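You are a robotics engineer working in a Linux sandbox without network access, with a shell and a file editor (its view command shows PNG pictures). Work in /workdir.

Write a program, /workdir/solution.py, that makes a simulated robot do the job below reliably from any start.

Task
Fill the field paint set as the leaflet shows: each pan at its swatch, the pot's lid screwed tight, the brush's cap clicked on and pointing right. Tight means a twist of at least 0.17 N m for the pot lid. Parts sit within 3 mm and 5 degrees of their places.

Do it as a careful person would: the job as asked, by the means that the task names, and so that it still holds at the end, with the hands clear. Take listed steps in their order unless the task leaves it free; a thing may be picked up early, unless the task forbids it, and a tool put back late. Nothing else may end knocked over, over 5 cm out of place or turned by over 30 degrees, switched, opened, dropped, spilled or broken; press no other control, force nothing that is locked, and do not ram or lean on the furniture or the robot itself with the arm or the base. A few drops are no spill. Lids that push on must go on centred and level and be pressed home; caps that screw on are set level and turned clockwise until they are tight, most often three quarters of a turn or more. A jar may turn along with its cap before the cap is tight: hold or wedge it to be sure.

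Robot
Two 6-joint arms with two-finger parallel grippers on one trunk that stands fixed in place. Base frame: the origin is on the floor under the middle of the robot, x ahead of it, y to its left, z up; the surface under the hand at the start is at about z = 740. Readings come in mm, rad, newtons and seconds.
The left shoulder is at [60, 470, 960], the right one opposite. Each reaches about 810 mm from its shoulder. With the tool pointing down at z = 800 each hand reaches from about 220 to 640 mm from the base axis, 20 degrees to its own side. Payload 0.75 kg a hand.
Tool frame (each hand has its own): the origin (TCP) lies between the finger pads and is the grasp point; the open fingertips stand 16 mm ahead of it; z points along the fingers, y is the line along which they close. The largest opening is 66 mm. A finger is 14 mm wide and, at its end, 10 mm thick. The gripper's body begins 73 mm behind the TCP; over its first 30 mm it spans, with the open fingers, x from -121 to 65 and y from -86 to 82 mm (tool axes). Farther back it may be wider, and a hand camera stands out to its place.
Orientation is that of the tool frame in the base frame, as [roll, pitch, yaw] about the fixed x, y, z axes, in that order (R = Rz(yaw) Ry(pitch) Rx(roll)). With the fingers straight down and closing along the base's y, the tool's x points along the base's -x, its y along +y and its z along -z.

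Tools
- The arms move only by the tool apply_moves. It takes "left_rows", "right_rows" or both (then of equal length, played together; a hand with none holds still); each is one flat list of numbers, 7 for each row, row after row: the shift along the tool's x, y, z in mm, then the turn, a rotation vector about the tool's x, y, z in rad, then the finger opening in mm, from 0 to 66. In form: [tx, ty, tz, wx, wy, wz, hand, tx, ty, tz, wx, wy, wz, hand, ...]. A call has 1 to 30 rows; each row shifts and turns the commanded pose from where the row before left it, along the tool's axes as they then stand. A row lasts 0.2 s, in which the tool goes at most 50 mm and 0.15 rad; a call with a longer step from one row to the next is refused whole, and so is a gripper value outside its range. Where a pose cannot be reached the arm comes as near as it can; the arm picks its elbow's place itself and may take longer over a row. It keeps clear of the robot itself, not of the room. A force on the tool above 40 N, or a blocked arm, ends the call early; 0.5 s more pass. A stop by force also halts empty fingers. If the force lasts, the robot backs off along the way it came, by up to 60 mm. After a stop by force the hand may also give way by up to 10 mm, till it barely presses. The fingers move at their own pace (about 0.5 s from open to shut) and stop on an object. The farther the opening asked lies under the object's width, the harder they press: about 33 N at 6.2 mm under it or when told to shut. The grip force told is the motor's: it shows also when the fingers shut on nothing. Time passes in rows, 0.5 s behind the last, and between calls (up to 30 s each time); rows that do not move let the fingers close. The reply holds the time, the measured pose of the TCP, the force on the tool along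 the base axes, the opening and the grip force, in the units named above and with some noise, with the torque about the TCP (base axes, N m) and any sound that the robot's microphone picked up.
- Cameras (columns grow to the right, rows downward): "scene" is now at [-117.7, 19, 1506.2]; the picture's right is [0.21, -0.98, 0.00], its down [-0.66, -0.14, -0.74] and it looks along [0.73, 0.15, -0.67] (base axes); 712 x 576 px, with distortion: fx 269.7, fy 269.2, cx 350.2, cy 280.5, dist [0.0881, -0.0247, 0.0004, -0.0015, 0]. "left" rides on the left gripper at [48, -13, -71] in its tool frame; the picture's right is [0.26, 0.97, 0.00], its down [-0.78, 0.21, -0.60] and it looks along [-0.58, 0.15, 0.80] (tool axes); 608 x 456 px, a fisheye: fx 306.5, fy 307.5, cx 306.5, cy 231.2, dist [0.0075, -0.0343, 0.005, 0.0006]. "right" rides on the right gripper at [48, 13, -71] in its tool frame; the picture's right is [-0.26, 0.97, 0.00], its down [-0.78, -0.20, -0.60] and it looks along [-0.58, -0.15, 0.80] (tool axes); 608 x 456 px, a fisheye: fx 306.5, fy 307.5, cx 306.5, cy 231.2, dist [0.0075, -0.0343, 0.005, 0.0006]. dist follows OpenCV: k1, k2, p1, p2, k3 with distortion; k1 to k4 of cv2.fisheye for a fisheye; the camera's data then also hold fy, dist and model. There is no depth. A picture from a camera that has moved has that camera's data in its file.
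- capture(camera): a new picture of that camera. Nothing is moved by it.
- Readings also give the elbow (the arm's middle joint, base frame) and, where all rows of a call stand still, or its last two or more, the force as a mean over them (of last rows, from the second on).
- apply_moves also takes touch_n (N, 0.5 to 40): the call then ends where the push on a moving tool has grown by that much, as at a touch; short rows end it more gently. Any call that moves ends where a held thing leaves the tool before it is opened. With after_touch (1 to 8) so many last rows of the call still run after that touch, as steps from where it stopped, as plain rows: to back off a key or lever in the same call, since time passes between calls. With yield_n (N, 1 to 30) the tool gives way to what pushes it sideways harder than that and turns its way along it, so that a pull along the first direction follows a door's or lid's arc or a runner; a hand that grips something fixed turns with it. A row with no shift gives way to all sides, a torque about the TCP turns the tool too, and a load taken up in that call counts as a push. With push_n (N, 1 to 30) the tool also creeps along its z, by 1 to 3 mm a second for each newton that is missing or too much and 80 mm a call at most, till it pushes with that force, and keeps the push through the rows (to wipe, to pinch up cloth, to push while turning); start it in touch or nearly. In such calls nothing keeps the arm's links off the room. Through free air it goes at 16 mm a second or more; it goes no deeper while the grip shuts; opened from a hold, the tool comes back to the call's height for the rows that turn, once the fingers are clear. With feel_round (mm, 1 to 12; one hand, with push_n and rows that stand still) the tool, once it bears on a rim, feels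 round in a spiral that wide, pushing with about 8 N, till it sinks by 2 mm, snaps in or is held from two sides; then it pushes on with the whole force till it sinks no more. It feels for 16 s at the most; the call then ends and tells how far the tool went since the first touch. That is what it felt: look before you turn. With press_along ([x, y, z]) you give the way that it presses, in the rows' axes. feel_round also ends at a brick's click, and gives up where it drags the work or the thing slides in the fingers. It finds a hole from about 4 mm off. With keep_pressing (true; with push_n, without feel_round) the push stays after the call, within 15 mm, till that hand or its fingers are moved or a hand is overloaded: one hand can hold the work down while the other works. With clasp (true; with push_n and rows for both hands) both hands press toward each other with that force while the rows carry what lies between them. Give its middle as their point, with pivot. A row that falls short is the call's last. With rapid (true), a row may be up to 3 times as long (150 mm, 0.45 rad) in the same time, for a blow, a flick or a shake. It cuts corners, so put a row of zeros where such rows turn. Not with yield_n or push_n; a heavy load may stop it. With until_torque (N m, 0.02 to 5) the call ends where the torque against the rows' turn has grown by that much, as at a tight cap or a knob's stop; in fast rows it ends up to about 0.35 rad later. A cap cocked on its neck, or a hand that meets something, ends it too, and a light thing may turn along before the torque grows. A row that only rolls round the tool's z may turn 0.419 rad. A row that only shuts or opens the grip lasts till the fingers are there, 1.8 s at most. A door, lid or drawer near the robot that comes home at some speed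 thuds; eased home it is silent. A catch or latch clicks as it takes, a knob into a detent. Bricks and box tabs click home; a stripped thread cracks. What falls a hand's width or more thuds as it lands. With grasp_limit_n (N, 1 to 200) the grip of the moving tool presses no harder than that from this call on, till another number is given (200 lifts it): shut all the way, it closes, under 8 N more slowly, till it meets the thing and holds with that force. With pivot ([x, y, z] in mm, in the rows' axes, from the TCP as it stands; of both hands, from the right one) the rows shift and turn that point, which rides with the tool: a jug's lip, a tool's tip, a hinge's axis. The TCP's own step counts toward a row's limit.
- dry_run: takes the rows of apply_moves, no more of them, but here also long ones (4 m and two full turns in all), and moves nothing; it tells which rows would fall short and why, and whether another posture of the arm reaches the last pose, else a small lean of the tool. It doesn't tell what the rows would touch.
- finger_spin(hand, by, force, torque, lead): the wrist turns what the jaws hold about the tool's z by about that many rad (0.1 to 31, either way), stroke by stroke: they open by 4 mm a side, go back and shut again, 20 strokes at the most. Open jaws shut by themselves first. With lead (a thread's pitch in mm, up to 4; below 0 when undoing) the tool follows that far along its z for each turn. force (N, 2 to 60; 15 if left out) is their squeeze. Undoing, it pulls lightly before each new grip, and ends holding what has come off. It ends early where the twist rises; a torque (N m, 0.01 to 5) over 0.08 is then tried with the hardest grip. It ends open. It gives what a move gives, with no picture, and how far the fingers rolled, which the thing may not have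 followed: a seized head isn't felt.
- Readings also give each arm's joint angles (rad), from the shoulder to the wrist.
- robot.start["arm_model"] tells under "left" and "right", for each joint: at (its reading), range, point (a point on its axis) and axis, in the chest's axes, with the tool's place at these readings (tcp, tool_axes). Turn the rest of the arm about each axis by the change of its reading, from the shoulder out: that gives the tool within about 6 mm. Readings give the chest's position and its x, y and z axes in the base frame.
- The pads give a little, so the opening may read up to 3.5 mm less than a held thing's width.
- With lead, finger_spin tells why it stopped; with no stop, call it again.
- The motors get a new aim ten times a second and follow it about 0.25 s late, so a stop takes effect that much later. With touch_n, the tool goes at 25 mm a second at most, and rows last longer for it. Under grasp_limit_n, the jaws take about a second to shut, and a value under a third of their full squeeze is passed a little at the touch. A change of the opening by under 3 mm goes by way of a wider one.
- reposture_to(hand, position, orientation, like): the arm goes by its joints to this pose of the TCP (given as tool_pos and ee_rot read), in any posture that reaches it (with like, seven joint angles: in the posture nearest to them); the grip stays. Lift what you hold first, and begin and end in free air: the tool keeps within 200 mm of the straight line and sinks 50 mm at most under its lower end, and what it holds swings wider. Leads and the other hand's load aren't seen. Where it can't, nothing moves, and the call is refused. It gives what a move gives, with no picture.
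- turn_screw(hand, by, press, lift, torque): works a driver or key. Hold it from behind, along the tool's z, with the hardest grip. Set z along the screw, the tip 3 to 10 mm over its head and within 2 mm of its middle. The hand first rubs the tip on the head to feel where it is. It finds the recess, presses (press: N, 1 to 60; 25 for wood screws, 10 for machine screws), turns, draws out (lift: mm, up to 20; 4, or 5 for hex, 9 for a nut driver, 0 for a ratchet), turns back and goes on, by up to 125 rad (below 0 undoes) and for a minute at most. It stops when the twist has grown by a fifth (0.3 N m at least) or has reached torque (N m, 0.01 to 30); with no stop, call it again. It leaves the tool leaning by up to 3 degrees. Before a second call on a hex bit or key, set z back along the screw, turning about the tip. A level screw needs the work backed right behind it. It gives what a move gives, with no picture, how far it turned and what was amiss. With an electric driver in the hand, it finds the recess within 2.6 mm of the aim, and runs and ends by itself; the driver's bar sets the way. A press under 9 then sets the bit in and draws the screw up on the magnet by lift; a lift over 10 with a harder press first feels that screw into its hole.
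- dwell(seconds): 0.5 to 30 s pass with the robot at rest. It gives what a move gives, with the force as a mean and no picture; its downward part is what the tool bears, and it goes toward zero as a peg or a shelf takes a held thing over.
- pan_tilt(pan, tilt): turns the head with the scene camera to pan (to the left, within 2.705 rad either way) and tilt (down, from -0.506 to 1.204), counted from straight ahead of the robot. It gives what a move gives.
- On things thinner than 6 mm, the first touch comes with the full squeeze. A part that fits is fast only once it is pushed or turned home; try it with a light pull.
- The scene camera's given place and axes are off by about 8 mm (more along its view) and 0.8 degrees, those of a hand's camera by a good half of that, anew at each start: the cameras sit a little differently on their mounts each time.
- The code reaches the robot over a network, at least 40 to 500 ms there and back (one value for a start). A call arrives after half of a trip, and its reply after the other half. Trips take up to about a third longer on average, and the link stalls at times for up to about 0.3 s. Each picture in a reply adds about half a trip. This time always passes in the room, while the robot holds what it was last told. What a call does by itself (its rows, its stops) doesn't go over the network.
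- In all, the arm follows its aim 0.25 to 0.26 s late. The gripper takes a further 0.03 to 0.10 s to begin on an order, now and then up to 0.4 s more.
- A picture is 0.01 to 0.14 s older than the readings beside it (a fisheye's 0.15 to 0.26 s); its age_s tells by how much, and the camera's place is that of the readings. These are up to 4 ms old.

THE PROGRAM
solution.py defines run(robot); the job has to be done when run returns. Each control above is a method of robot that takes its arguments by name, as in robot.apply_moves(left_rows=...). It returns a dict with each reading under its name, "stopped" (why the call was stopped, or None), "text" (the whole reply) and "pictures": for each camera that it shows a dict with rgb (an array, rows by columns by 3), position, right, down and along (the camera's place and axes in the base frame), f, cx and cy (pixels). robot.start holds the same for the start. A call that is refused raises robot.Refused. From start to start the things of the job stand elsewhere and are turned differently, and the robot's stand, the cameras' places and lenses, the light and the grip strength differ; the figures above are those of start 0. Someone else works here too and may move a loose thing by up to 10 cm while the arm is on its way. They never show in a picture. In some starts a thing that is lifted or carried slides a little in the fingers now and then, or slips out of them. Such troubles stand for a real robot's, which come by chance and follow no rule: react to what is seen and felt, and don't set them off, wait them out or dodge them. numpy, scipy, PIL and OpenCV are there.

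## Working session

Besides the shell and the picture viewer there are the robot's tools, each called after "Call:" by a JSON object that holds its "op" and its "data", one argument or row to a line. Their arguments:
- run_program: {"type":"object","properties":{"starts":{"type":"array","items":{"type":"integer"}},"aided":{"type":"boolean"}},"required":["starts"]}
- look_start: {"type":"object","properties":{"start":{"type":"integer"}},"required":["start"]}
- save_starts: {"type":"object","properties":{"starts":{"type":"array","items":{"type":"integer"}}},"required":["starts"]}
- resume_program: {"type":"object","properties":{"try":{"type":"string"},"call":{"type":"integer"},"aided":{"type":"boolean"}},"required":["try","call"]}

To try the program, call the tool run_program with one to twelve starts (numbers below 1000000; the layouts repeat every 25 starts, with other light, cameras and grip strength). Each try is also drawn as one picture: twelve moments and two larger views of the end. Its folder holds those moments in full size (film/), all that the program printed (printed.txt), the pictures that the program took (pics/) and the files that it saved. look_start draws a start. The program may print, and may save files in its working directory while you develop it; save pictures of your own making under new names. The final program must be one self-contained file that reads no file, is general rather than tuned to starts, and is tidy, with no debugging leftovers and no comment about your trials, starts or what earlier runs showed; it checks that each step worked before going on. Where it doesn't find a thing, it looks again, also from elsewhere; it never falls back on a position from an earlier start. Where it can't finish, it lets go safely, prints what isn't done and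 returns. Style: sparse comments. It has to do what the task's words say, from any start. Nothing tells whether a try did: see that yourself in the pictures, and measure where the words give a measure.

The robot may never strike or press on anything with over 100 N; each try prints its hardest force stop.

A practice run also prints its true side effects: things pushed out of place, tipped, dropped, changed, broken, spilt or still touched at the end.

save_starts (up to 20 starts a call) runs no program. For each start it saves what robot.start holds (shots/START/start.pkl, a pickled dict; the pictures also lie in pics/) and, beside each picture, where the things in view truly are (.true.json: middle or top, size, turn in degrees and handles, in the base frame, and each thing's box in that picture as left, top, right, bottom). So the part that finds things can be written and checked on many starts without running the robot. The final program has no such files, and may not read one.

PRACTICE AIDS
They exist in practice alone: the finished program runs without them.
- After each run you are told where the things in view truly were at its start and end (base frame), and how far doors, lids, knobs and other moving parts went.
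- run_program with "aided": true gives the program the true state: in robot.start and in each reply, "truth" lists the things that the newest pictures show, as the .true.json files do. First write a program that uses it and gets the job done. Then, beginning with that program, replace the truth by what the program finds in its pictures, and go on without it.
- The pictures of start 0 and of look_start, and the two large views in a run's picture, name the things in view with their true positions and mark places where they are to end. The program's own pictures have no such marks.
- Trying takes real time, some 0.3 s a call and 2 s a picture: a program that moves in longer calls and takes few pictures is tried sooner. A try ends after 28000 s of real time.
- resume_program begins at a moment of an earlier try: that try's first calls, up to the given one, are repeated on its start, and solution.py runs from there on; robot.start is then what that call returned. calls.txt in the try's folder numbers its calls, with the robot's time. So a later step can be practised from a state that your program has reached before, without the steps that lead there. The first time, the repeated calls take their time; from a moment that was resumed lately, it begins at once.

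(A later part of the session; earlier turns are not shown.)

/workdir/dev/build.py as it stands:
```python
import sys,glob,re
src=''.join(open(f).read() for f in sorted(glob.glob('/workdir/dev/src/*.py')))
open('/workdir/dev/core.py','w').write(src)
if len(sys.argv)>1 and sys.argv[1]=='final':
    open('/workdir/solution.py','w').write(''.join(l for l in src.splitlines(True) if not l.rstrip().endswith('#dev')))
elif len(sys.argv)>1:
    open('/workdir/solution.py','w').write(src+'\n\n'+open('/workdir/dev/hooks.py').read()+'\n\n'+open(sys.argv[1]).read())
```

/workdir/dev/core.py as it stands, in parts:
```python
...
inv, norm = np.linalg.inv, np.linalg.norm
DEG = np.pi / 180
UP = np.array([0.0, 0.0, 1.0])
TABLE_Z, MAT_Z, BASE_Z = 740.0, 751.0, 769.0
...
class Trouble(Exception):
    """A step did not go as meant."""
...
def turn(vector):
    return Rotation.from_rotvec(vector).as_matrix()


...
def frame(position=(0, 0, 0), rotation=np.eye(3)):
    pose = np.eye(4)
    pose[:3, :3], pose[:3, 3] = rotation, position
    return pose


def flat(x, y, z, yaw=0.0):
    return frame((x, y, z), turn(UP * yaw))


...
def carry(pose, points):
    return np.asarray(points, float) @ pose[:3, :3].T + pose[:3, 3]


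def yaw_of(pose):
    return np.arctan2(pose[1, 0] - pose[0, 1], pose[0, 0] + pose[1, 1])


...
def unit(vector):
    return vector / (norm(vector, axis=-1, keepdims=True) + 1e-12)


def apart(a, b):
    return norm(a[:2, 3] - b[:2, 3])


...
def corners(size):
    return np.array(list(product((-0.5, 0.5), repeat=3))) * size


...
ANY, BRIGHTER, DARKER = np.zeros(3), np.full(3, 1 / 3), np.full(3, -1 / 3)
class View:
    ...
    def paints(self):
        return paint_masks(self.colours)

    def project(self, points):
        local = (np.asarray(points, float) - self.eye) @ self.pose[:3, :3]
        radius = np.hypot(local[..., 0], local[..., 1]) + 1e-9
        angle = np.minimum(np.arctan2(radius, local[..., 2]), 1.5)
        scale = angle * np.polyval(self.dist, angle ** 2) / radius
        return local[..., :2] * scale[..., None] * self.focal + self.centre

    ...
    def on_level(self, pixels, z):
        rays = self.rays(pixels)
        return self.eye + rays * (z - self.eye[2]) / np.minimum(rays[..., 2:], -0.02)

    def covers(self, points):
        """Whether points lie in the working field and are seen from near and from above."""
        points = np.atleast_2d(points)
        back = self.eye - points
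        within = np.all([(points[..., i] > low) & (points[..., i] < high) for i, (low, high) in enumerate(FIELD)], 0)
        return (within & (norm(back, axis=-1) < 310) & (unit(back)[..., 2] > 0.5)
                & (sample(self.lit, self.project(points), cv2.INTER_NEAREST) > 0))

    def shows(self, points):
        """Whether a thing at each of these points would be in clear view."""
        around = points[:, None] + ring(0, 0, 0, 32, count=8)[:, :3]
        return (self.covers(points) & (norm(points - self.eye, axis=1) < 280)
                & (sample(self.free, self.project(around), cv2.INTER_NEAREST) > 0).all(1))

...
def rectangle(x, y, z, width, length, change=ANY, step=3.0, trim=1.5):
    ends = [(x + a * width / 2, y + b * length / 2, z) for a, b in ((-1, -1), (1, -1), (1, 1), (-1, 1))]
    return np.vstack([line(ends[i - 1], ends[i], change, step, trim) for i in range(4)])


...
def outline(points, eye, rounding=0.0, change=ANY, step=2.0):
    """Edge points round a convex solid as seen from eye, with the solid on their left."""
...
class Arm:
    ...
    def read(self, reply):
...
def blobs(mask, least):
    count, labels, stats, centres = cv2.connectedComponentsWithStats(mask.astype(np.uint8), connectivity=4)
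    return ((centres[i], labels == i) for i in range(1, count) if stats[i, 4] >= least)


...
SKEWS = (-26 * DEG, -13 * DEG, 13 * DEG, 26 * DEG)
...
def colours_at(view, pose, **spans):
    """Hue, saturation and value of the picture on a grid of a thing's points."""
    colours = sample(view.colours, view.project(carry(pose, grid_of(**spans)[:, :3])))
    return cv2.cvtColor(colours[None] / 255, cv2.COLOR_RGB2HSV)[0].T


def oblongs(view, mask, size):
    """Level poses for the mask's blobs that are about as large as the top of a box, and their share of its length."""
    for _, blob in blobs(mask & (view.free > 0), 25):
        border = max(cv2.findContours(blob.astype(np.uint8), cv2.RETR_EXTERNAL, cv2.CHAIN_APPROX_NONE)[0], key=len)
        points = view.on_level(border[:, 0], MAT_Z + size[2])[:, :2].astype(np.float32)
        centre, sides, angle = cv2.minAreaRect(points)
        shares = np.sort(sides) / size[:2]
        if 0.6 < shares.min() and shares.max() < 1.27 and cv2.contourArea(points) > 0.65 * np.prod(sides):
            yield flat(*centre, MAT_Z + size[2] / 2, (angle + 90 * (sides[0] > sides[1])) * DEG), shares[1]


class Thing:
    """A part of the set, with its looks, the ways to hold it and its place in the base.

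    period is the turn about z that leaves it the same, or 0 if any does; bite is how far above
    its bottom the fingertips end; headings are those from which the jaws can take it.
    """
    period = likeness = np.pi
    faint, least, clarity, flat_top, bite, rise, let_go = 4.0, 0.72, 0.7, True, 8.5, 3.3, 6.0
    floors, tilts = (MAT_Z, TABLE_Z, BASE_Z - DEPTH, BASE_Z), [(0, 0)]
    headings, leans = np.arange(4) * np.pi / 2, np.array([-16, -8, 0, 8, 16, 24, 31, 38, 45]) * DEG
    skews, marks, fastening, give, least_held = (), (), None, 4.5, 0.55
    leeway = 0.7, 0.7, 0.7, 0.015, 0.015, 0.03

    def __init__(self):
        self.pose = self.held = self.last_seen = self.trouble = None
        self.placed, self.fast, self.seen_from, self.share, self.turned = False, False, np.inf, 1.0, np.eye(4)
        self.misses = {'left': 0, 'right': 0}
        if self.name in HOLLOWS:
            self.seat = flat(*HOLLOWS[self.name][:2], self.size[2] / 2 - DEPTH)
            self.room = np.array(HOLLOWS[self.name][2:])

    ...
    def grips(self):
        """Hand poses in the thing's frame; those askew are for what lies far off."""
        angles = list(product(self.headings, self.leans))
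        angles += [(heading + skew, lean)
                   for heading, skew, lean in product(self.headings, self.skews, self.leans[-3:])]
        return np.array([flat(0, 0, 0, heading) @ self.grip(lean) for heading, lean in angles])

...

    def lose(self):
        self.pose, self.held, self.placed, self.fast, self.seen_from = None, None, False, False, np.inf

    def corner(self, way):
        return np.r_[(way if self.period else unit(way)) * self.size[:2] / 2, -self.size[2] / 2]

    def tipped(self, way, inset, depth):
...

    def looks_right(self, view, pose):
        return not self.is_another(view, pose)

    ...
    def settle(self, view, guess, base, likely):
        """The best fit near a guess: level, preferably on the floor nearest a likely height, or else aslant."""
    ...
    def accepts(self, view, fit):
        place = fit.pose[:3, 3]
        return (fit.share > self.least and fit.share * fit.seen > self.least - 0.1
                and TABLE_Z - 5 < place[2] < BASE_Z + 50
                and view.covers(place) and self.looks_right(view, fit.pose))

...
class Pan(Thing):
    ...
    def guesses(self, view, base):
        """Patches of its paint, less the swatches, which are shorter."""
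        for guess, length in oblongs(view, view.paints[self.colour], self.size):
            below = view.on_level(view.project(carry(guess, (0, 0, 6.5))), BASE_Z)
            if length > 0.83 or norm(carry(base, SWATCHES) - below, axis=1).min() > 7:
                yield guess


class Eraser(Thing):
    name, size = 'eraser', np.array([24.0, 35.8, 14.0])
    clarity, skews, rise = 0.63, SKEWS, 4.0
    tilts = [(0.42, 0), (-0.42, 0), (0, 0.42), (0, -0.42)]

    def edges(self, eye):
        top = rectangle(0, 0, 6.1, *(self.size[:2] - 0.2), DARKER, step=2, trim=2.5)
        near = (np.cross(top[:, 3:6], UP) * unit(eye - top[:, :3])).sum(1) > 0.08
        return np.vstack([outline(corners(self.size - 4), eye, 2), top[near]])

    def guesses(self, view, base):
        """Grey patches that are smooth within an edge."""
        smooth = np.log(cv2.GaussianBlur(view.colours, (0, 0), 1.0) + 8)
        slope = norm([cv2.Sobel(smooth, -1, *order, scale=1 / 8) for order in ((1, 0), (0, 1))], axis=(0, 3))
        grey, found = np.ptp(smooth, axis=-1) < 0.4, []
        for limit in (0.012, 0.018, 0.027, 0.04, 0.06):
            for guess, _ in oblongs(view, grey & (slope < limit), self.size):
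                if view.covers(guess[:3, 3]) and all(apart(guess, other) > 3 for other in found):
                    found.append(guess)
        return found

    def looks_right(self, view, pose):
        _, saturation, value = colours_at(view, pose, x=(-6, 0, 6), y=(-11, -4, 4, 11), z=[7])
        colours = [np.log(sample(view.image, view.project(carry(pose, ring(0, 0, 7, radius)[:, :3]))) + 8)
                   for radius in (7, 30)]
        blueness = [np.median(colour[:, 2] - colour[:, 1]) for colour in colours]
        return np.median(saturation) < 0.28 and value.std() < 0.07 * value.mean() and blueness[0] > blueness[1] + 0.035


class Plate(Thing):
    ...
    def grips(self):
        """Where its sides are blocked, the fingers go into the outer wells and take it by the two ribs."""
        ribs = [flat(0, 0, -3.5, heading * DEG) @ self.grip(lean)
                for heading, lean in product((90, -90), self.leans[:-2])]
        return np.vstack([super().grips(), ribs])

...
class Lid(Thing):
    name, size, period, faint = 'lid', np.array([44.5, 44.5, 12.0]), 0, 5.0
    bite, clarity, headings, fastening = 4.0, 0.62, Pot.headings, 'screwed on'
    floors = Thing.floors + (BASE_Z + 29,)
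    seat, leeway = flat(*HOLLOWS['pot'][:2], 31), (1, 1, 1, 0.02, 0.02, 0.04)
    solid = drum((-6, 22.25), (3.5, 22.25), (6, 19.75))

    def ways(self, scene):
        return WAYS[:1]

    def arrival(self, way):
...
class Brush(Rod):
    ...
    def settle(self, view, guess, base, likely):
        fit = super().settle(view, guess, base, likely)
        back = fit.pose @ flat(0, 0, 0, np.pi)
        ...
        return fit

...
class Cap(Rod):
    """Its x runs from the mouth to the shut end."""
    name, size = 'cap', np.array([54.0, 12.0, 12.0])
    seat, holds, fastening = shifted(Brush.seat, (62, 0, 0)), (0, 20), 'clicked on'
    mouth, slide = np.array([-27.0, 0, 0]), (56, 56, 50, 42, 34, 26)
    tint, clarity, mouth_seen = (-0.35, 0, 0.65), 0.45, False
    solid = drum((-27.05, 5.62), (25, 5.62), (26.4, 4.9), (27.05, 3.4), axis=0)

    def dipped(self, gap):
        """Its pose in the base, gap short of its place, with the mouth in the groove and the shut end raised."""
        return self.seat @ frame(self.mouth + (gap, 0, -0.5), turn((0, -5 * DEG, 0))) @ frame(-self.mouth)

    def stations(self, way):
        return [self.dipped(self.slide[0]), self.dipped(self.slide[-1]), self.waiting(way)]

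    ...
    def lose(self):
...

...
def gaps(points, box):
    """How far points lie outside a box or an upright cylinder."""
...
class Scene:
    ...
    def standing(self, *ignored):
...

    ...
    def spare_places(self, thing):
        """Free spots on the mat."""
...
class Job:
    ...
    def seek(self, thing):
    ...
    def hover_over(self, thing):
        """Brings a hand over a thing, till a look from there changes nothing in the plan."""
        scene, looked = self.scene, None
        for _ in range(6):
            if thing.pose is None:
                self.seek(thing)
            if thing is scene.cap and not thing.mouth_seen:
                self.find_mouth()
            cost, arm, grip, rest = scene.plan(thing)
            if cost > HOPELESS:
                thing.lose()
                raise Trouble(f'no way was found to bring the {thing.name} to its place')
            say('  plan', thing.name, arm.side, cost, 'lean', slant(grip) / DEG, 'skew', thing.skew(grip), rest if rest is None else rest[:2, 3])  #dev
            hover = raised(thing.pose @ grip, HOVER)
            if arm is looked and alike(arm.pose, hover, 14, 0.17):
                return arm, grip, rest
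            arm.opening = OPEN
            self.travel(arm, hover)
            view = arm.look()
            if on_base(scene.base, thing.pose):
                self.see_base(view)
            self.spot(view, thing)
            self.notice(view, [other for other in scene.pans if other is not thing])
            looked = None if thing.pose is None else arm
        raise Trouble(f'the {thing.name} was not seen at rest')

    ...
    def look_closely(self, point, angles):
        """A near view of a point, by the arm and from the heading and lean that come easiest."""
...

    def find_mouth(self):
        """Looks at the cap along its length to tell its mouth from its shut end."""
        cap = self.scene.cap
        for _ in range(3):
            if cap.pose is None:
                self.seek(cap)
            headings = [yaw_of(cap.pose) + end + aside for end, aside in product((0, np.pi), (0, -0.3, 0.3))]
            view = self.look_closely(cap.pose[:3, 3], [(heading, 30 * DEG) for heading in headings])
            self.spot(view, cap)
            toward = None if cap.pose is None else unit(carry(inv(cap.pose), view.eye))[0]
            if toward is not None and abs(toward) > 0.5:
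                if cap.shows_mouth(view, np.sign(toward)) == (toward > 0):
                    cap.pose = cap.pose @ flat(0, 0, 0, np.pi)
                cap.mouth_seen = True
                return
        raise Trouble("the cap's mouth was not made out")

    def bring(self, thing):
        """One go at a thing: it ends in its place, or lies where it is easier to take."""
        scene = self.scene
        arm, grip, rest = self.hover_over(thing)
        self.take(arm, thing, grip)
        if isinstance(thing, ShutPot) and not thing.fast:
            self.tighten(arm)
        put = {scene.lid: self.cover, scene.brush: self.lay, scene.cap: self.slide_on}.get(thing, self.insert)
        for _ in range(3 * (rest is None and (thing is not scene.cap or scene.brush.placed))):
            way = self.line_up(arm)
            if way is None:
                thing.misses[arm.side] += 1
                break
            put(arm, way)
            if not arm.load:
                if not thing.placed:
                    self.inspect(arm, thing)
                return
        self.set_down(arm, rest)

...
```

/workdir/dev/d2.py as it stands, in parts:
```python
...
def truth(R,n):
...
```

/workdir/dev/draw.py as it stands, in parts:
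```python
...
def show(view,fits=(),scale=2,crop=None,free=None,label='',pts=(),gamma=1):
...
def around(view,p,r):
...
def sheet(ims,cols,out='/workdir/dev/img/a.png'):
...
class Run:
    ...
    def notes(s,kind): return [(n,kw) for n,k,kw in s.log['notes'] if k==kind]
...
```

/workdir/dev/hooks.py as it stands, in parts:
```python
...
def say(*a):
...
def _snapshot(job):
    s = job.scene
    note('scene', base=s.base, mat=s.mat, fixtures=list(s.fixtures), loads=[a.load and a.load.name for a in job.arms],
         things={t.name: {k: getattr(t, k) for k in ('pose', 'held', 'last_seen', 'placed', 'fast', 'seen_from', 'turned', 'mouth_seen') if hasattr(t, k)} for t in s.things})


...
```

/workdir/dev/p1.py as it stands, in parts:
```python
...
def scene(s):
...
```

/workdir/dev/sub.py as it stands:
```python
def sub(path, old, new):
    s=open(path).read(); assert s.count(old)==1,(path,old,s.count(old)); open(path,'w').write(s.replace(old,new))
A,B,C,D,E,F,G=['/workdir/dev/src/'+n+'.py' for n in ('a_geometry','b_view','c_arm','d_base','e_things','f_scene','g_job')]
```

View /workdir/dev/img/a.png

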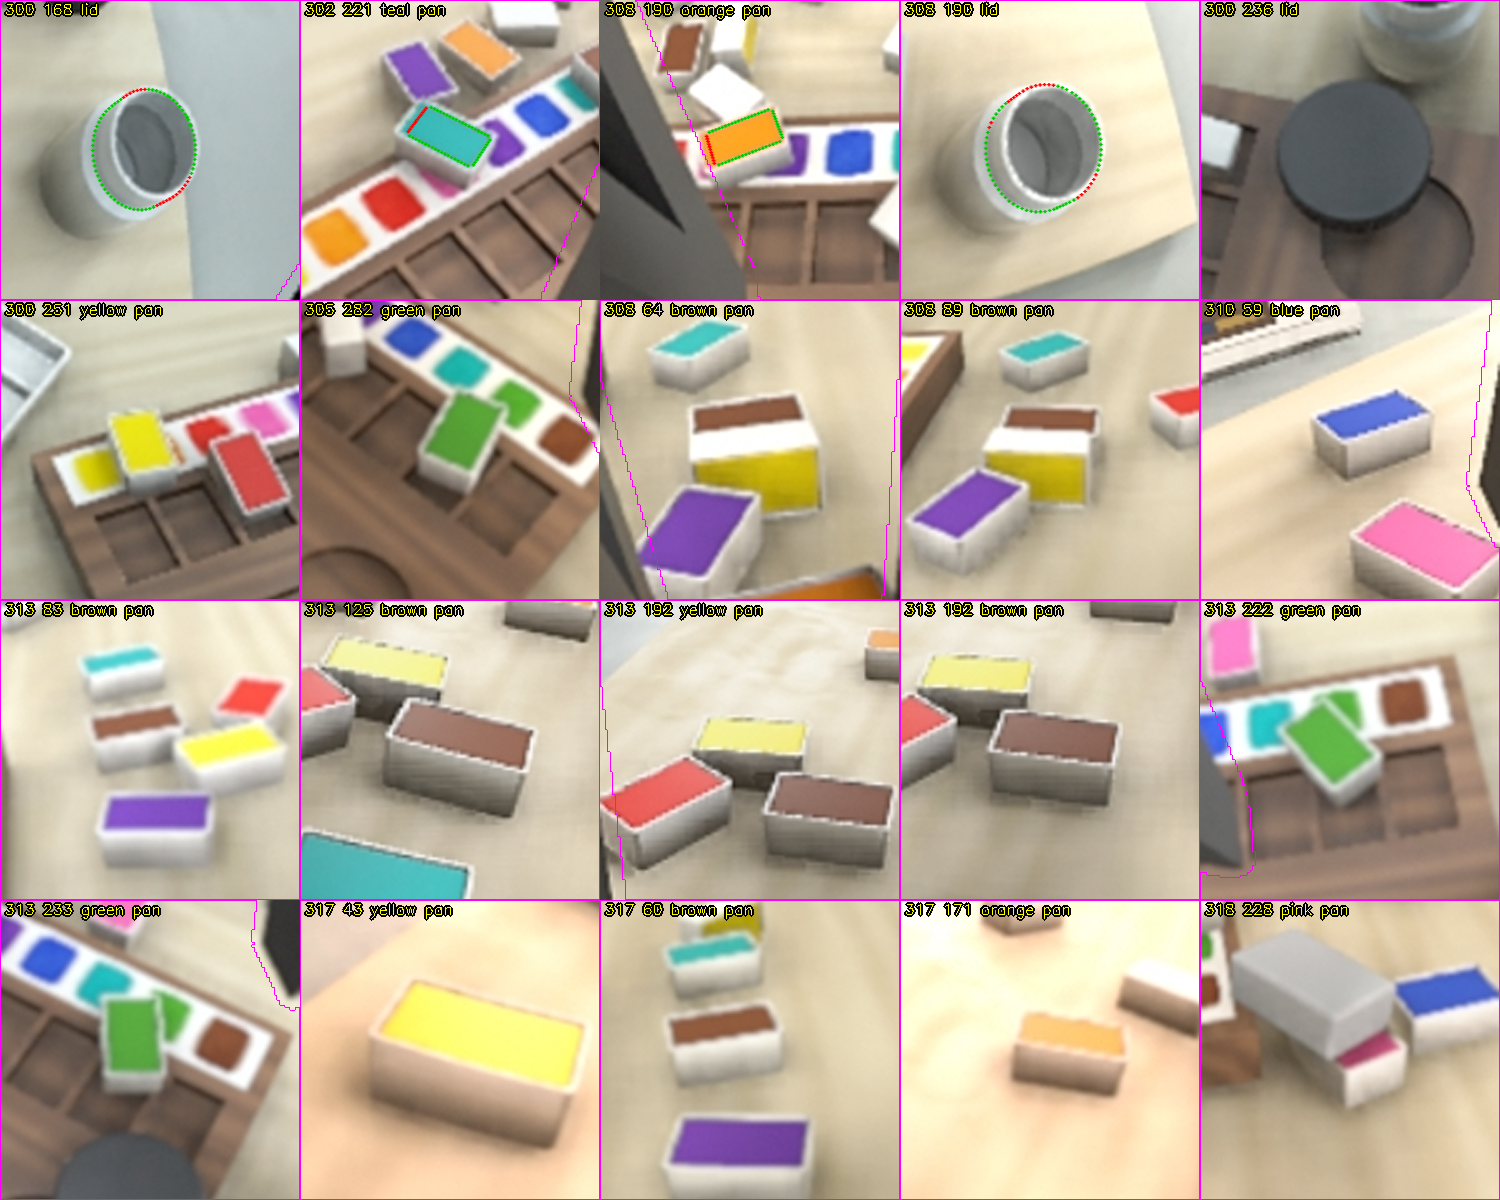

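```bash
cd /workdir/dev; export OMP_NUM_THREADS=1 OPENBLAS_NUM_THREADS=1; cat > p44.py <<'E'
from sub import *
s=open(E).read()
old=s[s.index("def oblongs("):s.index("class Thing:")]
sub(E,old,'''def oblongs(view, masks, size):
    """Level poses for the masks' blobs that are about as large as the top of a box, with their share of its length."""
    found = []
    for _, blob in chain(*(blobs(mask & view.free, 25) for mask in masks)):
        border = max(cv2.findContours(blob.astype(np.uint8), cv2.RETR_EXTERNAL, cv2.CHAIN_APPROX_NONE)[0], key=len)
        points = view.on_level(border[:, 0], MAT_Z + size[2])[:, :2].astype(np.float32)
        centre, sides, angle = cv2.minAreaRect(points)
        shares = np.sort(sides) / size[:2]
        pose = flat(*centre, MAT_Z + size[2] / 2, (angle + 90 * (sides[0] > sides[1])) * DEG)
        if (0.6 < shares.min() and shares.max() < 1.27 and cv2.contourArea(points) > 0.65 * np.prod(sides)
                and all(apart(pose, other) > 3 for other, _ in found)):
            found.append((pose, shares[1]))
    return found


''')
sub(E,'''        for guess, length in oblongs(view, view.paints[self.colour], self.size):
''','''        paint = view.paints[self.colour].astype(np.uint8)
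        parted = cv2.morphologyEx(paint, cv2.MORPH_OPEN, cv2.getStructuringElement(cv2.MORPH_ELLIPSE, (11, 11)))
        for guess, length in oblongs(view, (paint, parted), self.size):
''')
s=open(E).read()
old=s[s.index("class Eraser(Thing):"):s.index("    def looks_right(self, view, pose):\n        _, saturation, value = colours_at(view, pose, x=(-6, 0, 6)")]
sub(E,old,'''class Block(Thing):
    """A plain grey or white box with rounded edges."""
    rounding = 2.0

    def edges(self, eye):
        top = rectangle(0, 0, self.size[2] / 2 - 0.45 * self.rounding, *(self.size[:2] - 0.2), DARKER, step=2, trim=2.5)
        near = (np.cross(top[:, 3:6], UP) * unit(eye - top[:, :3])).sum(1) > 0.08
        return np.vstack([outline(corners(self.size - 2 * self.rounding), eye, self.rounding), top[near]])

    def guesses(self, view, base):
        """Grey patches that are smooth within an edge."""
        smooth = np.log(cv2.GaussianBlur(view.colours, (0, 0), 1.0) + 8)
        slope = norm([cv2.Sobel(smooth, -1, *order, scale=1 / 8) for order in ((1, 0), (0, 1))], axis=(0, 3))
        masks = [(np.ptp(smooth, axis=-1) < 0.4) & (slope < limit) for limit in (0.012, 0.018, 0.027, 0.04, 0.06)]
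        return [guess for guess, _ in oblongs(view, masks, self.size) if view.covers(guess[:3, 3])]


class Fallen(Block):
    """A pan on its face, side or end, with a white top; its x runs away from a side that bears the paint."""
    name, period, rounding, least, least_held = 'fallen pan', 2 * np.pi, 0.8, 0.75, 0
    sizes = Pan.size, Pan.size[[2, 1, 0]], Pan.size[[2, 0, 1]]
    leans = np.array([-37, -30, -23, -10, 0, 10, 24, 38, 45, 52]) * DEG
    two_faced, roll = True, frame(rotation=turn((0, 75 * DEG, 0)))

    def __init__(self, size):
        self.size, self.bite = size, max(3, size[2] / 2 - 6)
        if size[2] == size.min():
            self.period, self.two_faced = np.pi, False
        super().__init__()

    def ways(self, scene):
        """Free places on the mat, in the base's frame, with the pan rolled far enough to settle on its next face."""
        spots = scene.spare_places(self)
        spots = spots[np.argsort(norm(spots - scene.base[:3, 3], axis=1))[:24:3]]
        height = MAT_Z - carry(self.roll, self.solid)[:, 2].min()
        return [inv(scene.base) @ flat(*spot[:2], height, yaw) @ self.roll
                for spot, yaw in product(spots, np.arange(8) * np.pi / 4)]

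    def arrival(self, way):
        return way

    def awkwardness(self, grips):
        return 50 * (np.abs(grips[..., 0, 1]) > 0.7)

    def shows_front(self, view, end):
        face = colours_at(view, self.pose, x=[end * self.size[0] / 2], y=(-5, 0, 5), z=(-4, 0, 4))
        say('paint', float(np.median(face[1])))  #dev
        return np.median(face[1]) > 0.42

    def looks_right(self, view, pose):
        _, saturation, value = colours_at(view, pose, x=(-3, 0, 3), y=(-6, 0, 6), z=[self.size[2] / 2])
        return saturation.max() < 0.3 and value.min() > 0.6 * view.brightness


class Eraser(Block):
    name, size = 'eraser', np.array([24.0, 35.8, 14.0])
    clarity, skews, rise = 0.63, SKEWS, 4.0
    tilts = [(0.42, 0), (-0.42, 0), (0, 0.42), (0, -0.42)]

''')
sub(E,"    name, size, period, faint = 'lid', np.array([44.5, 44.5, 12.0]), 0, 5.0\n","    name, size, period, faint, least = 'lid', np.array([44.5, 44.5, 12.0]), 0, 5.0, 0.8\n")
sub(E,"    skews, marks, fastening, give, least_held = (), (), None, 4.5, 0.55\n","    skews, marks, fastening, give, least_held, two_faced = (), (), None, 4.5, 0.55, False\n")
sub(E,"        self.misses = {'left': 0, 'right': 0}\n","        self.misses, self.front_seen = {'left': 0, 'right': 0}, False\n")
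sub(E,"        self.pose, self.held, self.placed, self.fast, self.seen_from = None, None, False, False, np.inf\n",
"        self.pose, self.held, self.seen_from = None, None, np.inf\n        self.placed = self.fast = self.front_seen = False\n")
sub(E,"    tint, clarity, mouth_seen = (-0.35, 0, 0.65), 0.45, False\n","    tint, clarity, two_faced = (-0.35, 0, 0.65), 0.45, True\n")
sub(E,'''    def lose(self):
        super().lose()
        self.mouth_seen = False

    def shows_mouth(self, view, end):
        """Whether the end at +1 or -1 along x is dark and uneven, as the opening is."""''','''    def shows_front(self, view, end):
        """Whether the end at +1 or -1 along x is dark and uneven, as the mouth is."""''')
sub(E,'''    its bottom the fingertips end; headings are those from which the jaws can take it.
''','''    its bottom the fingertips end; headings are those from which the jaws can take it; a
    two-faced thing has a front, at -x, that only a look from the side tells from its back.
''')
s=open(G).read()
old=s[s.index("    def find_mouth(self):"):s.index("    def bring(self, thing):")]
sub(G,old,'''    def find_front(self, thing):
        """Looks at a thing along its x to tell its front from its back."""
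        for _ in range(3):
            if thing.pose is None:
                self.seek(thing)
            headings = [yaw_of(thing.pose) + end + aside for end, aside in product((0, np.pi), (0, -0.3, 0.3))]
            view = self.look_closely(thing.pose[:3, 3], [(heading, 30 * DEG) for heading in headings])
            self.spot(view, thing)
            toward = None if thing.pose is None else unit(carry(inv(thing.pose), view.eye))[0]
            if toward is not None and abs(toward) > 0.5:
                if thing.shows_front(view, np.sign(toward)) == (toward > 0):
                    thing.pose = thing.pose @ flat(0, 0, 0, np.pi)
                thing.front_seen = True
                return
        raise Trouble(f'the front of the {thing.name} was not made out')

''')
sub(G,'''            if thing is scene.cap and not thing.mouth_seen:
                self.find_mouth()
''','''            if thing.two_faced and not thing.front_seen:
                self.find_front(thing)
''')
E
python3 p44.py; sed -i "s/'mouth_seen'/'front_seen'/" hooks.py; python3 build.py
cat > d7.py <<'E'
# fallen pans: hits, wrong shapes and false finds
from d2 import *
import sys
ims=[];stat={'seen':0,'hit':0,'shape':0,'false':0}
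for f in sorted(glob.glob('/workdir/runs/041_*/log.txt'))[int(sys.argv[1])::2]:
    nm=f.split('/')[-2];R=Run(nm)
    n0=[n for n,kw in R.notes('scene') if kw['fixtures']][0]
    for n in [n for n in R.views if n>n0][::2]:
        v=R.view(n);s=scene(R,n);T=[t for t in truth(R,n) if 'pan' in t['name'] and t['tilt']>60]
        fits=[(fit,p) for p in map(Fallen,Fallen.sizes) for g in p.guesses(v,s.base) for fit in [p.settle(v,g,s.base,MAT_Z)] if p.accepts(v,fit)]
        def near(fit,t): return norm(v.project(fit.pose[:3,3])-v.project(np.array(t['centre'])))<22
        for t in T:
            if not v.shows(np.array([t['centre']]))[0]: continue
            stat['seen']+=1;own=[x for x in fits if near(x[0],t)]
            if not own: print('miss',nm[-3:],n,t['name'],t['centre'],round(norm(v.eye-t['centre'])));ims.append(show(v,[],2,around(v,t['centre'],45),label=f'{nm[-3:]} {n} miss'));continue
            fit,p=max(own,key=lambda x:x[0].quality*x[0].seen);h=np.ptp(t['foot_top_z']);stat['hit']+=1
            if abs(p.size[2]-h)>3.6 or abs(fit.pose[2,3]-t['centre'][2])>4:
                stat['shape']+=1;print('shape',nm[-3:],n,t['centre'],h,fit.pose[:3,3],p.size,round(fit.share,2),round(norm(v.eye-t['centre'])));ims.append(show(v,[fit],2,around(v,t['centre'],45),label=f'{nm[-3:]} {n} shape'))
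        for fit,p in fits:
            if not any(near(fit,t) for t in T):
                cov=[o.name for o in s.standing() if gaps(fit.pose[:3,3],o.box)<3]
                stat['false']+=1;print('false',nm[-3:],n,fit.pose[:3,3],p.size,round(fit.share,2),cov);ims.append(show(v,[fit],2,around(v,fit.pose[:3,3],45),label=f'{nm[-3:]} {n} false'))
print(stat);sheet(ims[:45],9,f'/workdir/dev/img/{"ab"[int(sys.argv[1])]}.png')
E
timeout 550 python3 d7.py 0 > o1.txt & timeout 550 python3 d7.py 1 > o2.txt; wait; cat o1.txt o2.txt
```

```text
shape 300 168 [421.0, -10.0, 776.0] 24.0 [417.74  -7.7  773.84] [13. 30. 19.] 0.84 219
false 300 185 [385.73 383.4  758.31] [19. 30. 13.] 0.94 ['mixing plate']
false 300 185 [374.85 402.87 746.7 ] [19. 30. 13.] 0.79 ['mixing plate']
false 300 185 [353.29 418.97 766.83] [19. 30. 13.] 0.81 []
false 300 185 [355.3 421.6 747.4] [13. 30. 19.] 0.81 ['mixing plate']
false 300 185 [376.88 380.34 784.69] [13. 19. 30.] 0.78 []
shape 300 197 [544.0, 199.0, 757.0] 13.0 [534.04 196.71 772.77] [13. 30. 19.] 0.81 139
false 300 197 [555.36 182.14 768.31] [19. 30. 13.] 0.81 ['mixing plate']
false 300 238 [519.18 196.67 759.5 ] [13. 30. 19.] 0.78 ['mixing plate']
false 305 56 [486.85 297.12 760.83] [13. 30. 19.] 0.75 ['mixing plate']
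shape 305 112 [436.0, 50.0, 778.0] 19.0 [441.19  46.62 773.7 ] [13. 30. 19.] 0.92 210
miss 305 169 orange full pan [436.0, 50.0, 778.0] 255
false 305 174 [463.79 355.55 757.7 ] [19. 30. 13.] 0.88 ['mixing plate']
false 305 174 [471.02 332.66 774.63] [13. 30. 19.] 0.76 []
false 305 174 [484.06 311.32 764.79] [13. 30. 19.] 0.79 ['mixing plate']
false 305 178 [473.01 333.44 759.05] [19. 30. 13.] 0.86 ['mixing plate']
shape 305 186 [436.0, 50.0, 778.0] 19.0 [440.    43.71 773.33] [13. 30. 19.] 0.76 221
false 305 190 [470.99 360.45 766.03] [19. 30. 13.] 0.77 ['mixing plate']
false 305 190 [492.91 311.35 758.06] [19. 30. 13.] 0.84 ['mixing plate']
false 305 190 [493.2  312.   762.17] [13. 30. 19.] 0.86 ['mixing plate']
false 305 198 [485.4  336.56 759.03] [19. 30. 13.] 1.0 ['mixing plate']
false 305 198 [499.76 308.73 750.61] [19. 30. 13.] 0.98 ['mixing plate']
false 305 198 [485.16 336.76 759.76] [13. 30. 19.] 0.96 ['mixing plate']
false 305 198 [498.21 311.26 754.71] [13. 30. 19.] 0.89 ['mixing plate']
false 305 198 [493.07 333.72 760.58] [13. 19. 30.] 0.76 ['mixing plate']
shape 305 212 [523.0, 34.0, 757.0] 13.0 [526.7   32.55 751.88] [19. 30. 13.] 1.0 137
miss 305 220 orange full pan [436.0, 50.0, 778.0] 256
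false 305 257 [476.6  330.06 751.96] [13. 30. 19.] 0.81 ['mixing plate']
false 305 257 [463.81 354.27 762.11] [13. 30. 19.] 0.93 ['mixing plate']
false 305 257 [476.6  330.07 752.01] [13. 30. 19.] 0.81 ['mixing plate']
miss 305 268 orange full pan [436.0, 50.0, 778.0] 263
false 305 268 [383.92 159.85 796.53] [19. 30. 13.] 0.79 []
false 305 284 [ 385.38 -155.74  776.19] [19. 30. 13.] 0.91 []
false 305 320 [389.28 169.14 799.64] [19. 30. 13.] 0.8 []
false 305 320 [385.75 129.29 775.45] [19. 30. 13.] 0.83 ['mixing plate']
miss 310 56 yellow full pan [491.0, 44.0, 766.0] 244
miss 310 146 pink full pan [528.0, -72.0, 766.0] 279
false 310 162 [532.13 -81.1  766.41] [13. 19. 30.] 0.88 []
false 310 191 [404.09 260.21 768.67] [19. 30. 13.] 0.83 []
false 310 191 [405.24 256.79 758.3 ] [13. 30. 19.] 0.78 ['mixing plate']
false 310 191 [402.94 257.69 762.48] [13. 30. 19.] 0.86 ['mixing plate']
false 310 203 [385.72 248.46 770.79] [19. 30. 13.] 0.76 []
false 310 203 [401.37 259.16 768.62] [19. 30. 13.] 0.79 []
false 310 203 [407.62 254.39 751.82] [13. 30. 19.] 0.98 ['mixing plate']
false 310 203 [404.35 257.92 759.45] [13. 30. 19.] 0.79 ['mixing plate']
false 310 203 [403.21 259.14 767.88] [13. 19. 30.] 0.84 []
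false 310 239 [ 516.77 -228.56  773.79] [19. 30. 13.] 0.85 []
false 310 246 [355.19 160.08 768.7 ] [19. 30. 13.] 0.86 ['mixing plate']
false 310 246 [412.2  155.92 756.5 ] [19. 30. 13.] 0.82 ['mixing plate']
false 317 189 [ 366.32 -213.32  774.16] [19. 30. 13.] 0.88 []
false 317 205 [569.   242.01 748.3 ] [19. 30. 13.] 0.85 ['mixing plate']
false 317 205 [582.75 291.18 766.29] [19. 30. 13.] 0.79 ['mixing plate']
false 317 205 [566.11 240.81 750.33] [13. 30. 19.] 0.79 ['mixing plate']
false 317 205 [565.53 267.99 767.11] [13. 30. 19.] 0.79 ['mixing plate']
false 317 217 [572.82 239.69 748.2 ] [19. 30. 13.] 0.86 ['mixing plate']
false 317 244 [ 351.8  -113.11  801.35] [19. 30. 13.] 0.89 []
{'seen': 25, 'hit': 20, 'shape': 5, 'false': 46}
miss 302 115 red full pan [504.0, 14.0, 760.0] 275
false 302 179 [ 537.48 -353.21  776.53] [19. 30. 13.] 0.79 []
shape 302 221 [504.0, 13.0, 760.0] 19.0 [510.68  11.81 753.46] [13. 30. 19.] 0.82 268
shape 308 141 [381.0, -109.0, 777.0] 27.0 [ 385.48 -104.65  775.35] [13. 30. 19.] 0.84 211
shape 308 175 [471.0, -105.0, 757.0] 13.0 [ 476.52 -101.52  746.74] [19. 30. 13.] 1.0 228
false 308 179 [ 369.   -352.3   771.08] [19. 30. 13.] 0.82 []
miss 308 190 blue full pan [381.0, -108.0, 777.0] 240
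false 308 207 [427.45 245.   747.68] [19. 30. 13.] 0.91 ['mixing plate']
false 308 207 [426.1  248.47 763.42] [19. 30. 13.] 0.78 []
false 308 207 [401.98 240.66 753.59] [13. 30. 19.] 0.91 ['mixing plate']
false 308 207 [423.24 245.71 759.74] [13. 30. 19.] 0.79 ['mixing plate']
false 308 218 [422.08 254.3  756.09] [19. 30. 13.] 0.93 ['mixing plate']
false 308 218 [450.78 260.8  757.39] [19. 30. 13.] 0.9 []
shape 308 243 [381.0, -108.0, 777.0] 27.0 [ 385.62 -103.51  773.44] [13. 30. 19.] 0.76 244
false 313 180 [423.88 154.56 757.45] [19. 30. 13.] 0.8 ['mixing plate']
false 313 180 [408.46 170.43 756.22] [19. 30. 13.] 0.92 ['mixing plate']
false 313 180 [408.54 144.46 783.99] [13. 19. 30.] 0.79 []
false 313 180 [399.34 161.47 765.54] [13. 19. 30.] 0.79 ['mixing plate']
false 313 192 [418.8   86.35 760.14] [19. 30. 13.] 0.82 ['mixing plate']
false 313 192 [440.74  84.64 754.55] [19. 30. 13.] 0.8 ['mixing plate']
false 313 192 [473.33  79.47 747.35] [19. 30. 13.] 0.86 []
false 313 192 [421.98  93.92 767.8 ] [13. 30. 19.] 0.79 ['mixing plate']
false 313 192 [441.65  91.99 762.44] [13. 30. 19.] 0.76 ['mixing plate']
false 313 208 [ 497.67 -351.41  765.46] [19. 30. 13.] 0.91 []
false 318 113 [ 594.24 -231.02  774.68] [19. 30. 13.] 0.93 []
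false 318 187 [553.71 276.31 763.18] [13. 30. 19.] 0.76 ['mixing plate']
false 318 199 [574.91 261.62 752.75] [19. 30. 13.] 0.79 ['mixing plate']
false 318 199 [554.92 276.12 759.06] [13. 30. 19.] 0.76 ['mixing plate']
{'seen': 18, 'hit': 16, 'shape': 4, 'false': 22}
```

View /workdir/dev/img/a.png

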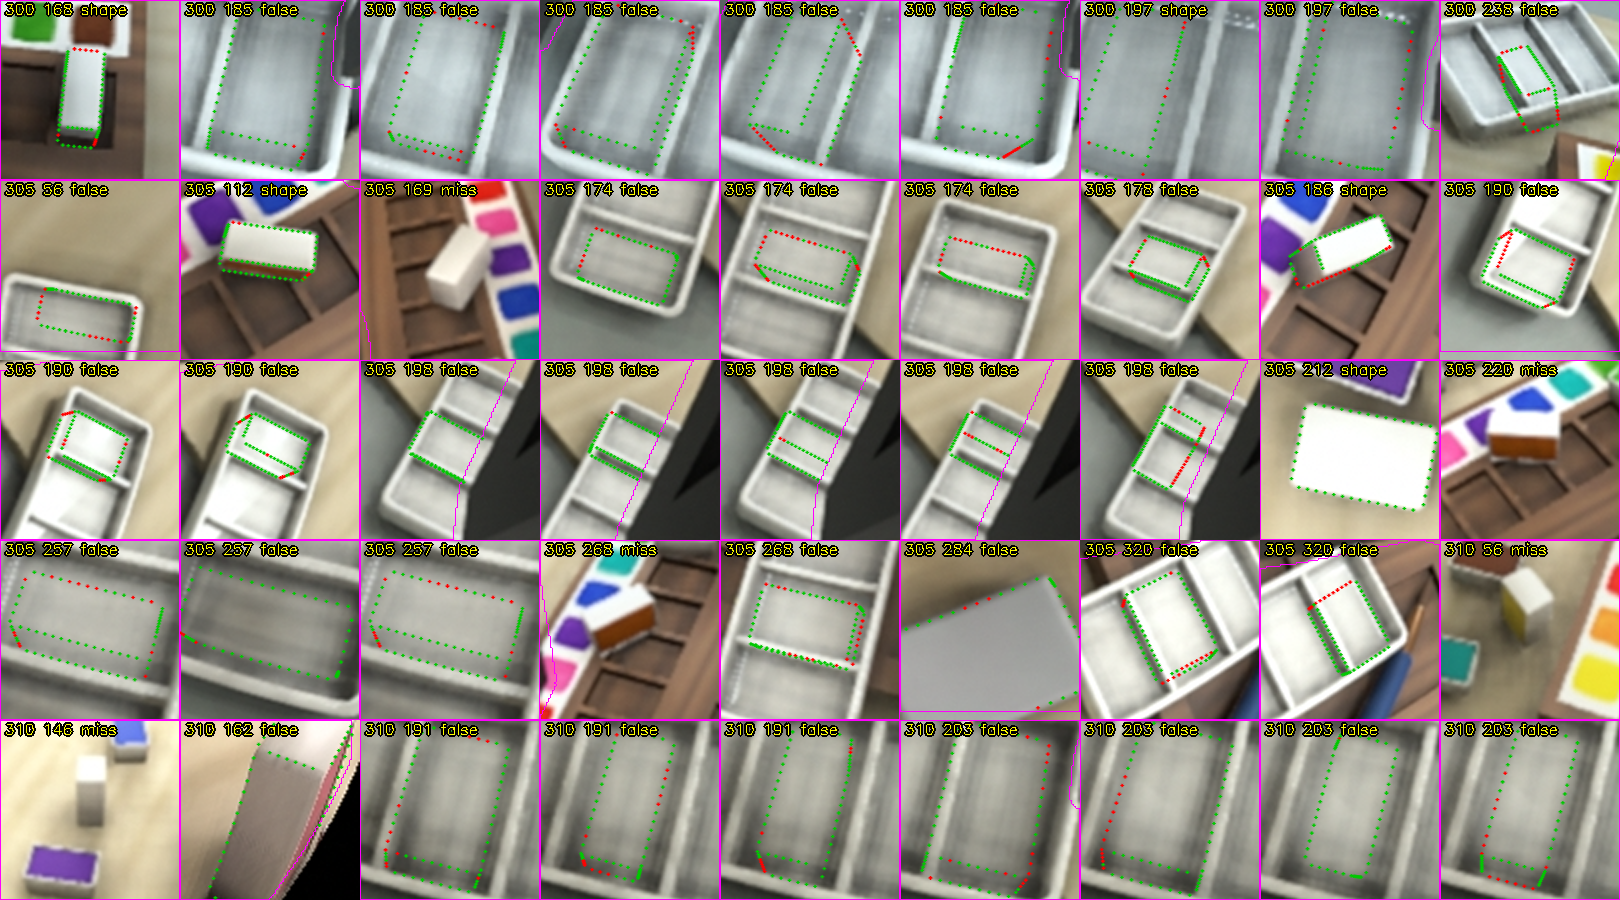

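View /workdir/dev/img/b.png

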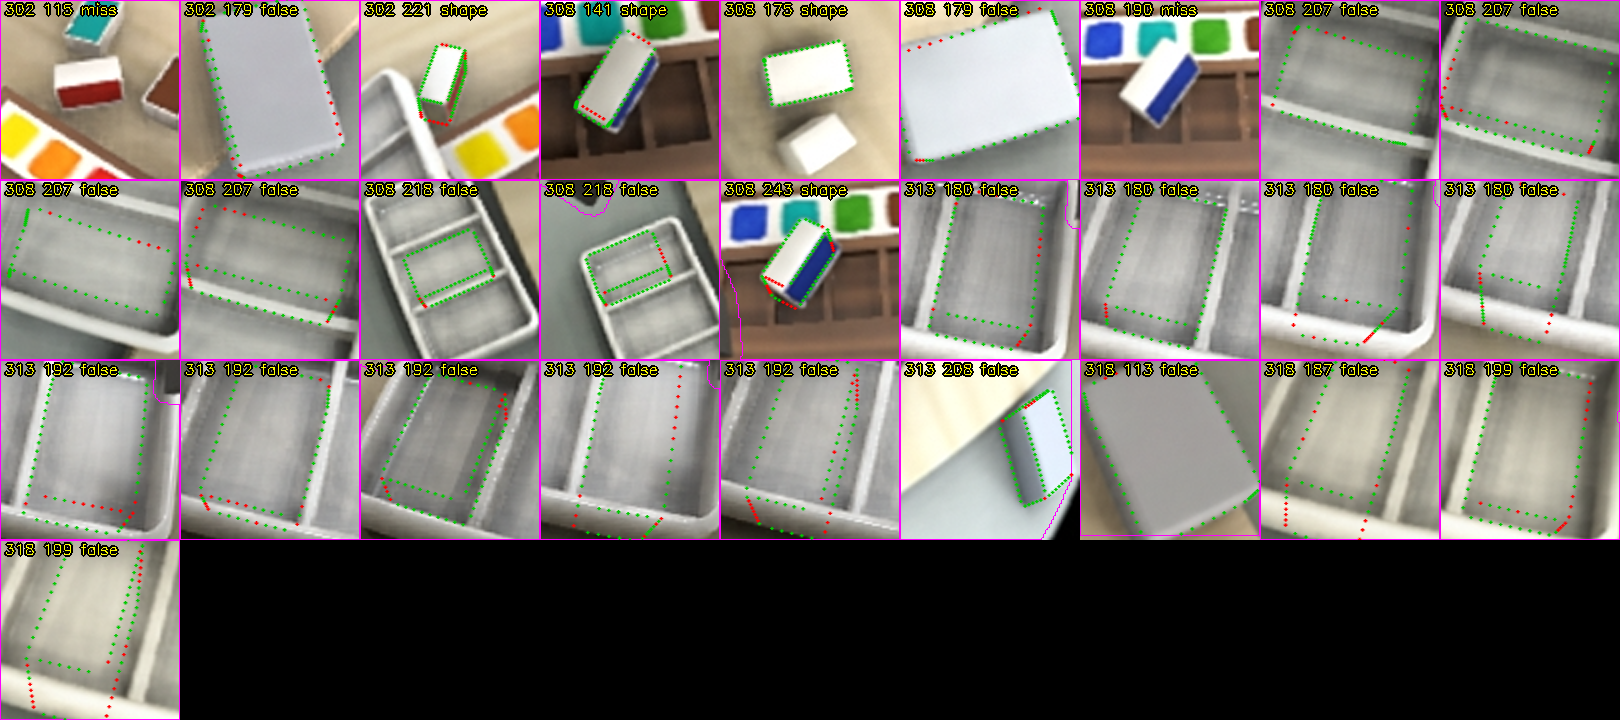

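```bash
cd /workdir/dev; export OMP_NUM_THREADS=1 OPENBLAS_NUM_THREADS=1; cat > d8.py <<'E'
from d2 import *
cases=[]
for f in sorted(glob.glob('/workdir/runs/041_*/log.txt')):
    nm=f.split('/')[-2];R=Run(nm)
    n0=[n for n,kw in R.notes('scene') if kw['fixtures']][0]
    for n in [n for n in R.views if n>n0]:
        T=[t for t in truth(R,n) if 'pan' in t['name'] and t['tilt']>85 and t['centre'][2]<770]
        if not T: continue
        v=R.view(n);s=scene(R,n)
        for t in T:
            c=np.array(t['centre'])
            if v.shows(c[None])[0] and norm(v.eye-c)<190: cases.append((v,s.base,t,c))
print(len(cases))
for rounding,shrink in((0.8,0),(1.5,0),(0.8,0.6),(1.5,0.6),(1.5,1.0)):
    Fallen.rounding=rounding;out={13:[],19:[],30:[]};bad=0
    for v,base,t,c in cases:
        h=min(out,key=lambda k:abs(k-np.ptp(t['foot_top_z'])))
        fits=[(fit,p) for p in (Fallen(x-shrink*np.array([1,1,0])) for x in Fallen.sizes) for g in p.guesses(v,base) if apart(g,frame(c))<20 for fit in [p.settle(v,g,base,MAT_Z)] if p.accepts(v,fit)]
        if not fits: bad+=1;continue
        fit,p=max(fits,key=lambda x:x[0].quality*x[0].seen)
        if p.size[2]!=h: bad+=100;continue
        out[h].append((fit.pose[2,3]-MAT_Z-h/2,fit.quality))
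    print(rounding,shrink,bad,{h:(len(x),np.percentile(np.array(x)[:,0],(0,25,50,75,100)).round(1),np.mean(x,0)[1].round(2)) for h,x in out.items() if x})
E
timeout 550 python3 d8.py
```

```text
12
0.8 0 101 {13: (3, array([-5.6, -3.9, -2.2,  3.7,  9.5]), np.float64(0.8)), 19: (5, array([-5.2, -3.7, -1.7, -0.8, -0.1]), np.float64(0.75)), 30: (2, array([-3. , -2.9, -2.7, -2.6, -2.4]), np.float64(0.74))}
1.5 0 201 {13: (3, array([-3.3, -2.5, -1.6,  4.7, 11. ]), np.float64(0.75)), 19: (4, array([-2.8, -2.3, -1.8, -0.9,  1.4]), np.float64(0.82)), 30: (2, array([-1.2, -1.1, -1. , -0.9, -0.8]), np.float64(0.74))}
0.8 0.6 102 {13: (3, array([-1.7, -1. , -0.3,  6.2, 12.8]), np.float64(0.82)), 19: (4, array([-2.6, -2.4, -1.8, -1. , -0.4]), np.float64(0.79)), 30: (2, array([-0.8, -0.7, -0.7, -0.7, -0.7]), np.float64(0.69))}
1.5 0.6 103 {13: (3, array([-1.1, -0.4,  0.3,  7.3, 14.3]), np.float64(0.83)), 19: (4, array([-0.6, -0.1,  0. ,  0.3,  1.1]), np.float64(0.75)), 30: (1, array([0.9, 0.9, 0.9, 0.9, 0.9]), np.float64(0.64))}
1.5 1.0 4 {13: (4, array([-1.5,  0. ,  1.1,  5.3, 16.5]), np.float64(0.76)), 19: (3, array([0.2, 1. , 1.7, 2.3, 2.8]), np.float64(0.79)), 30: (1, array([3.3, 3.3, 3.3, 3.3, 3.3]), np.float64(0.68))}
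```

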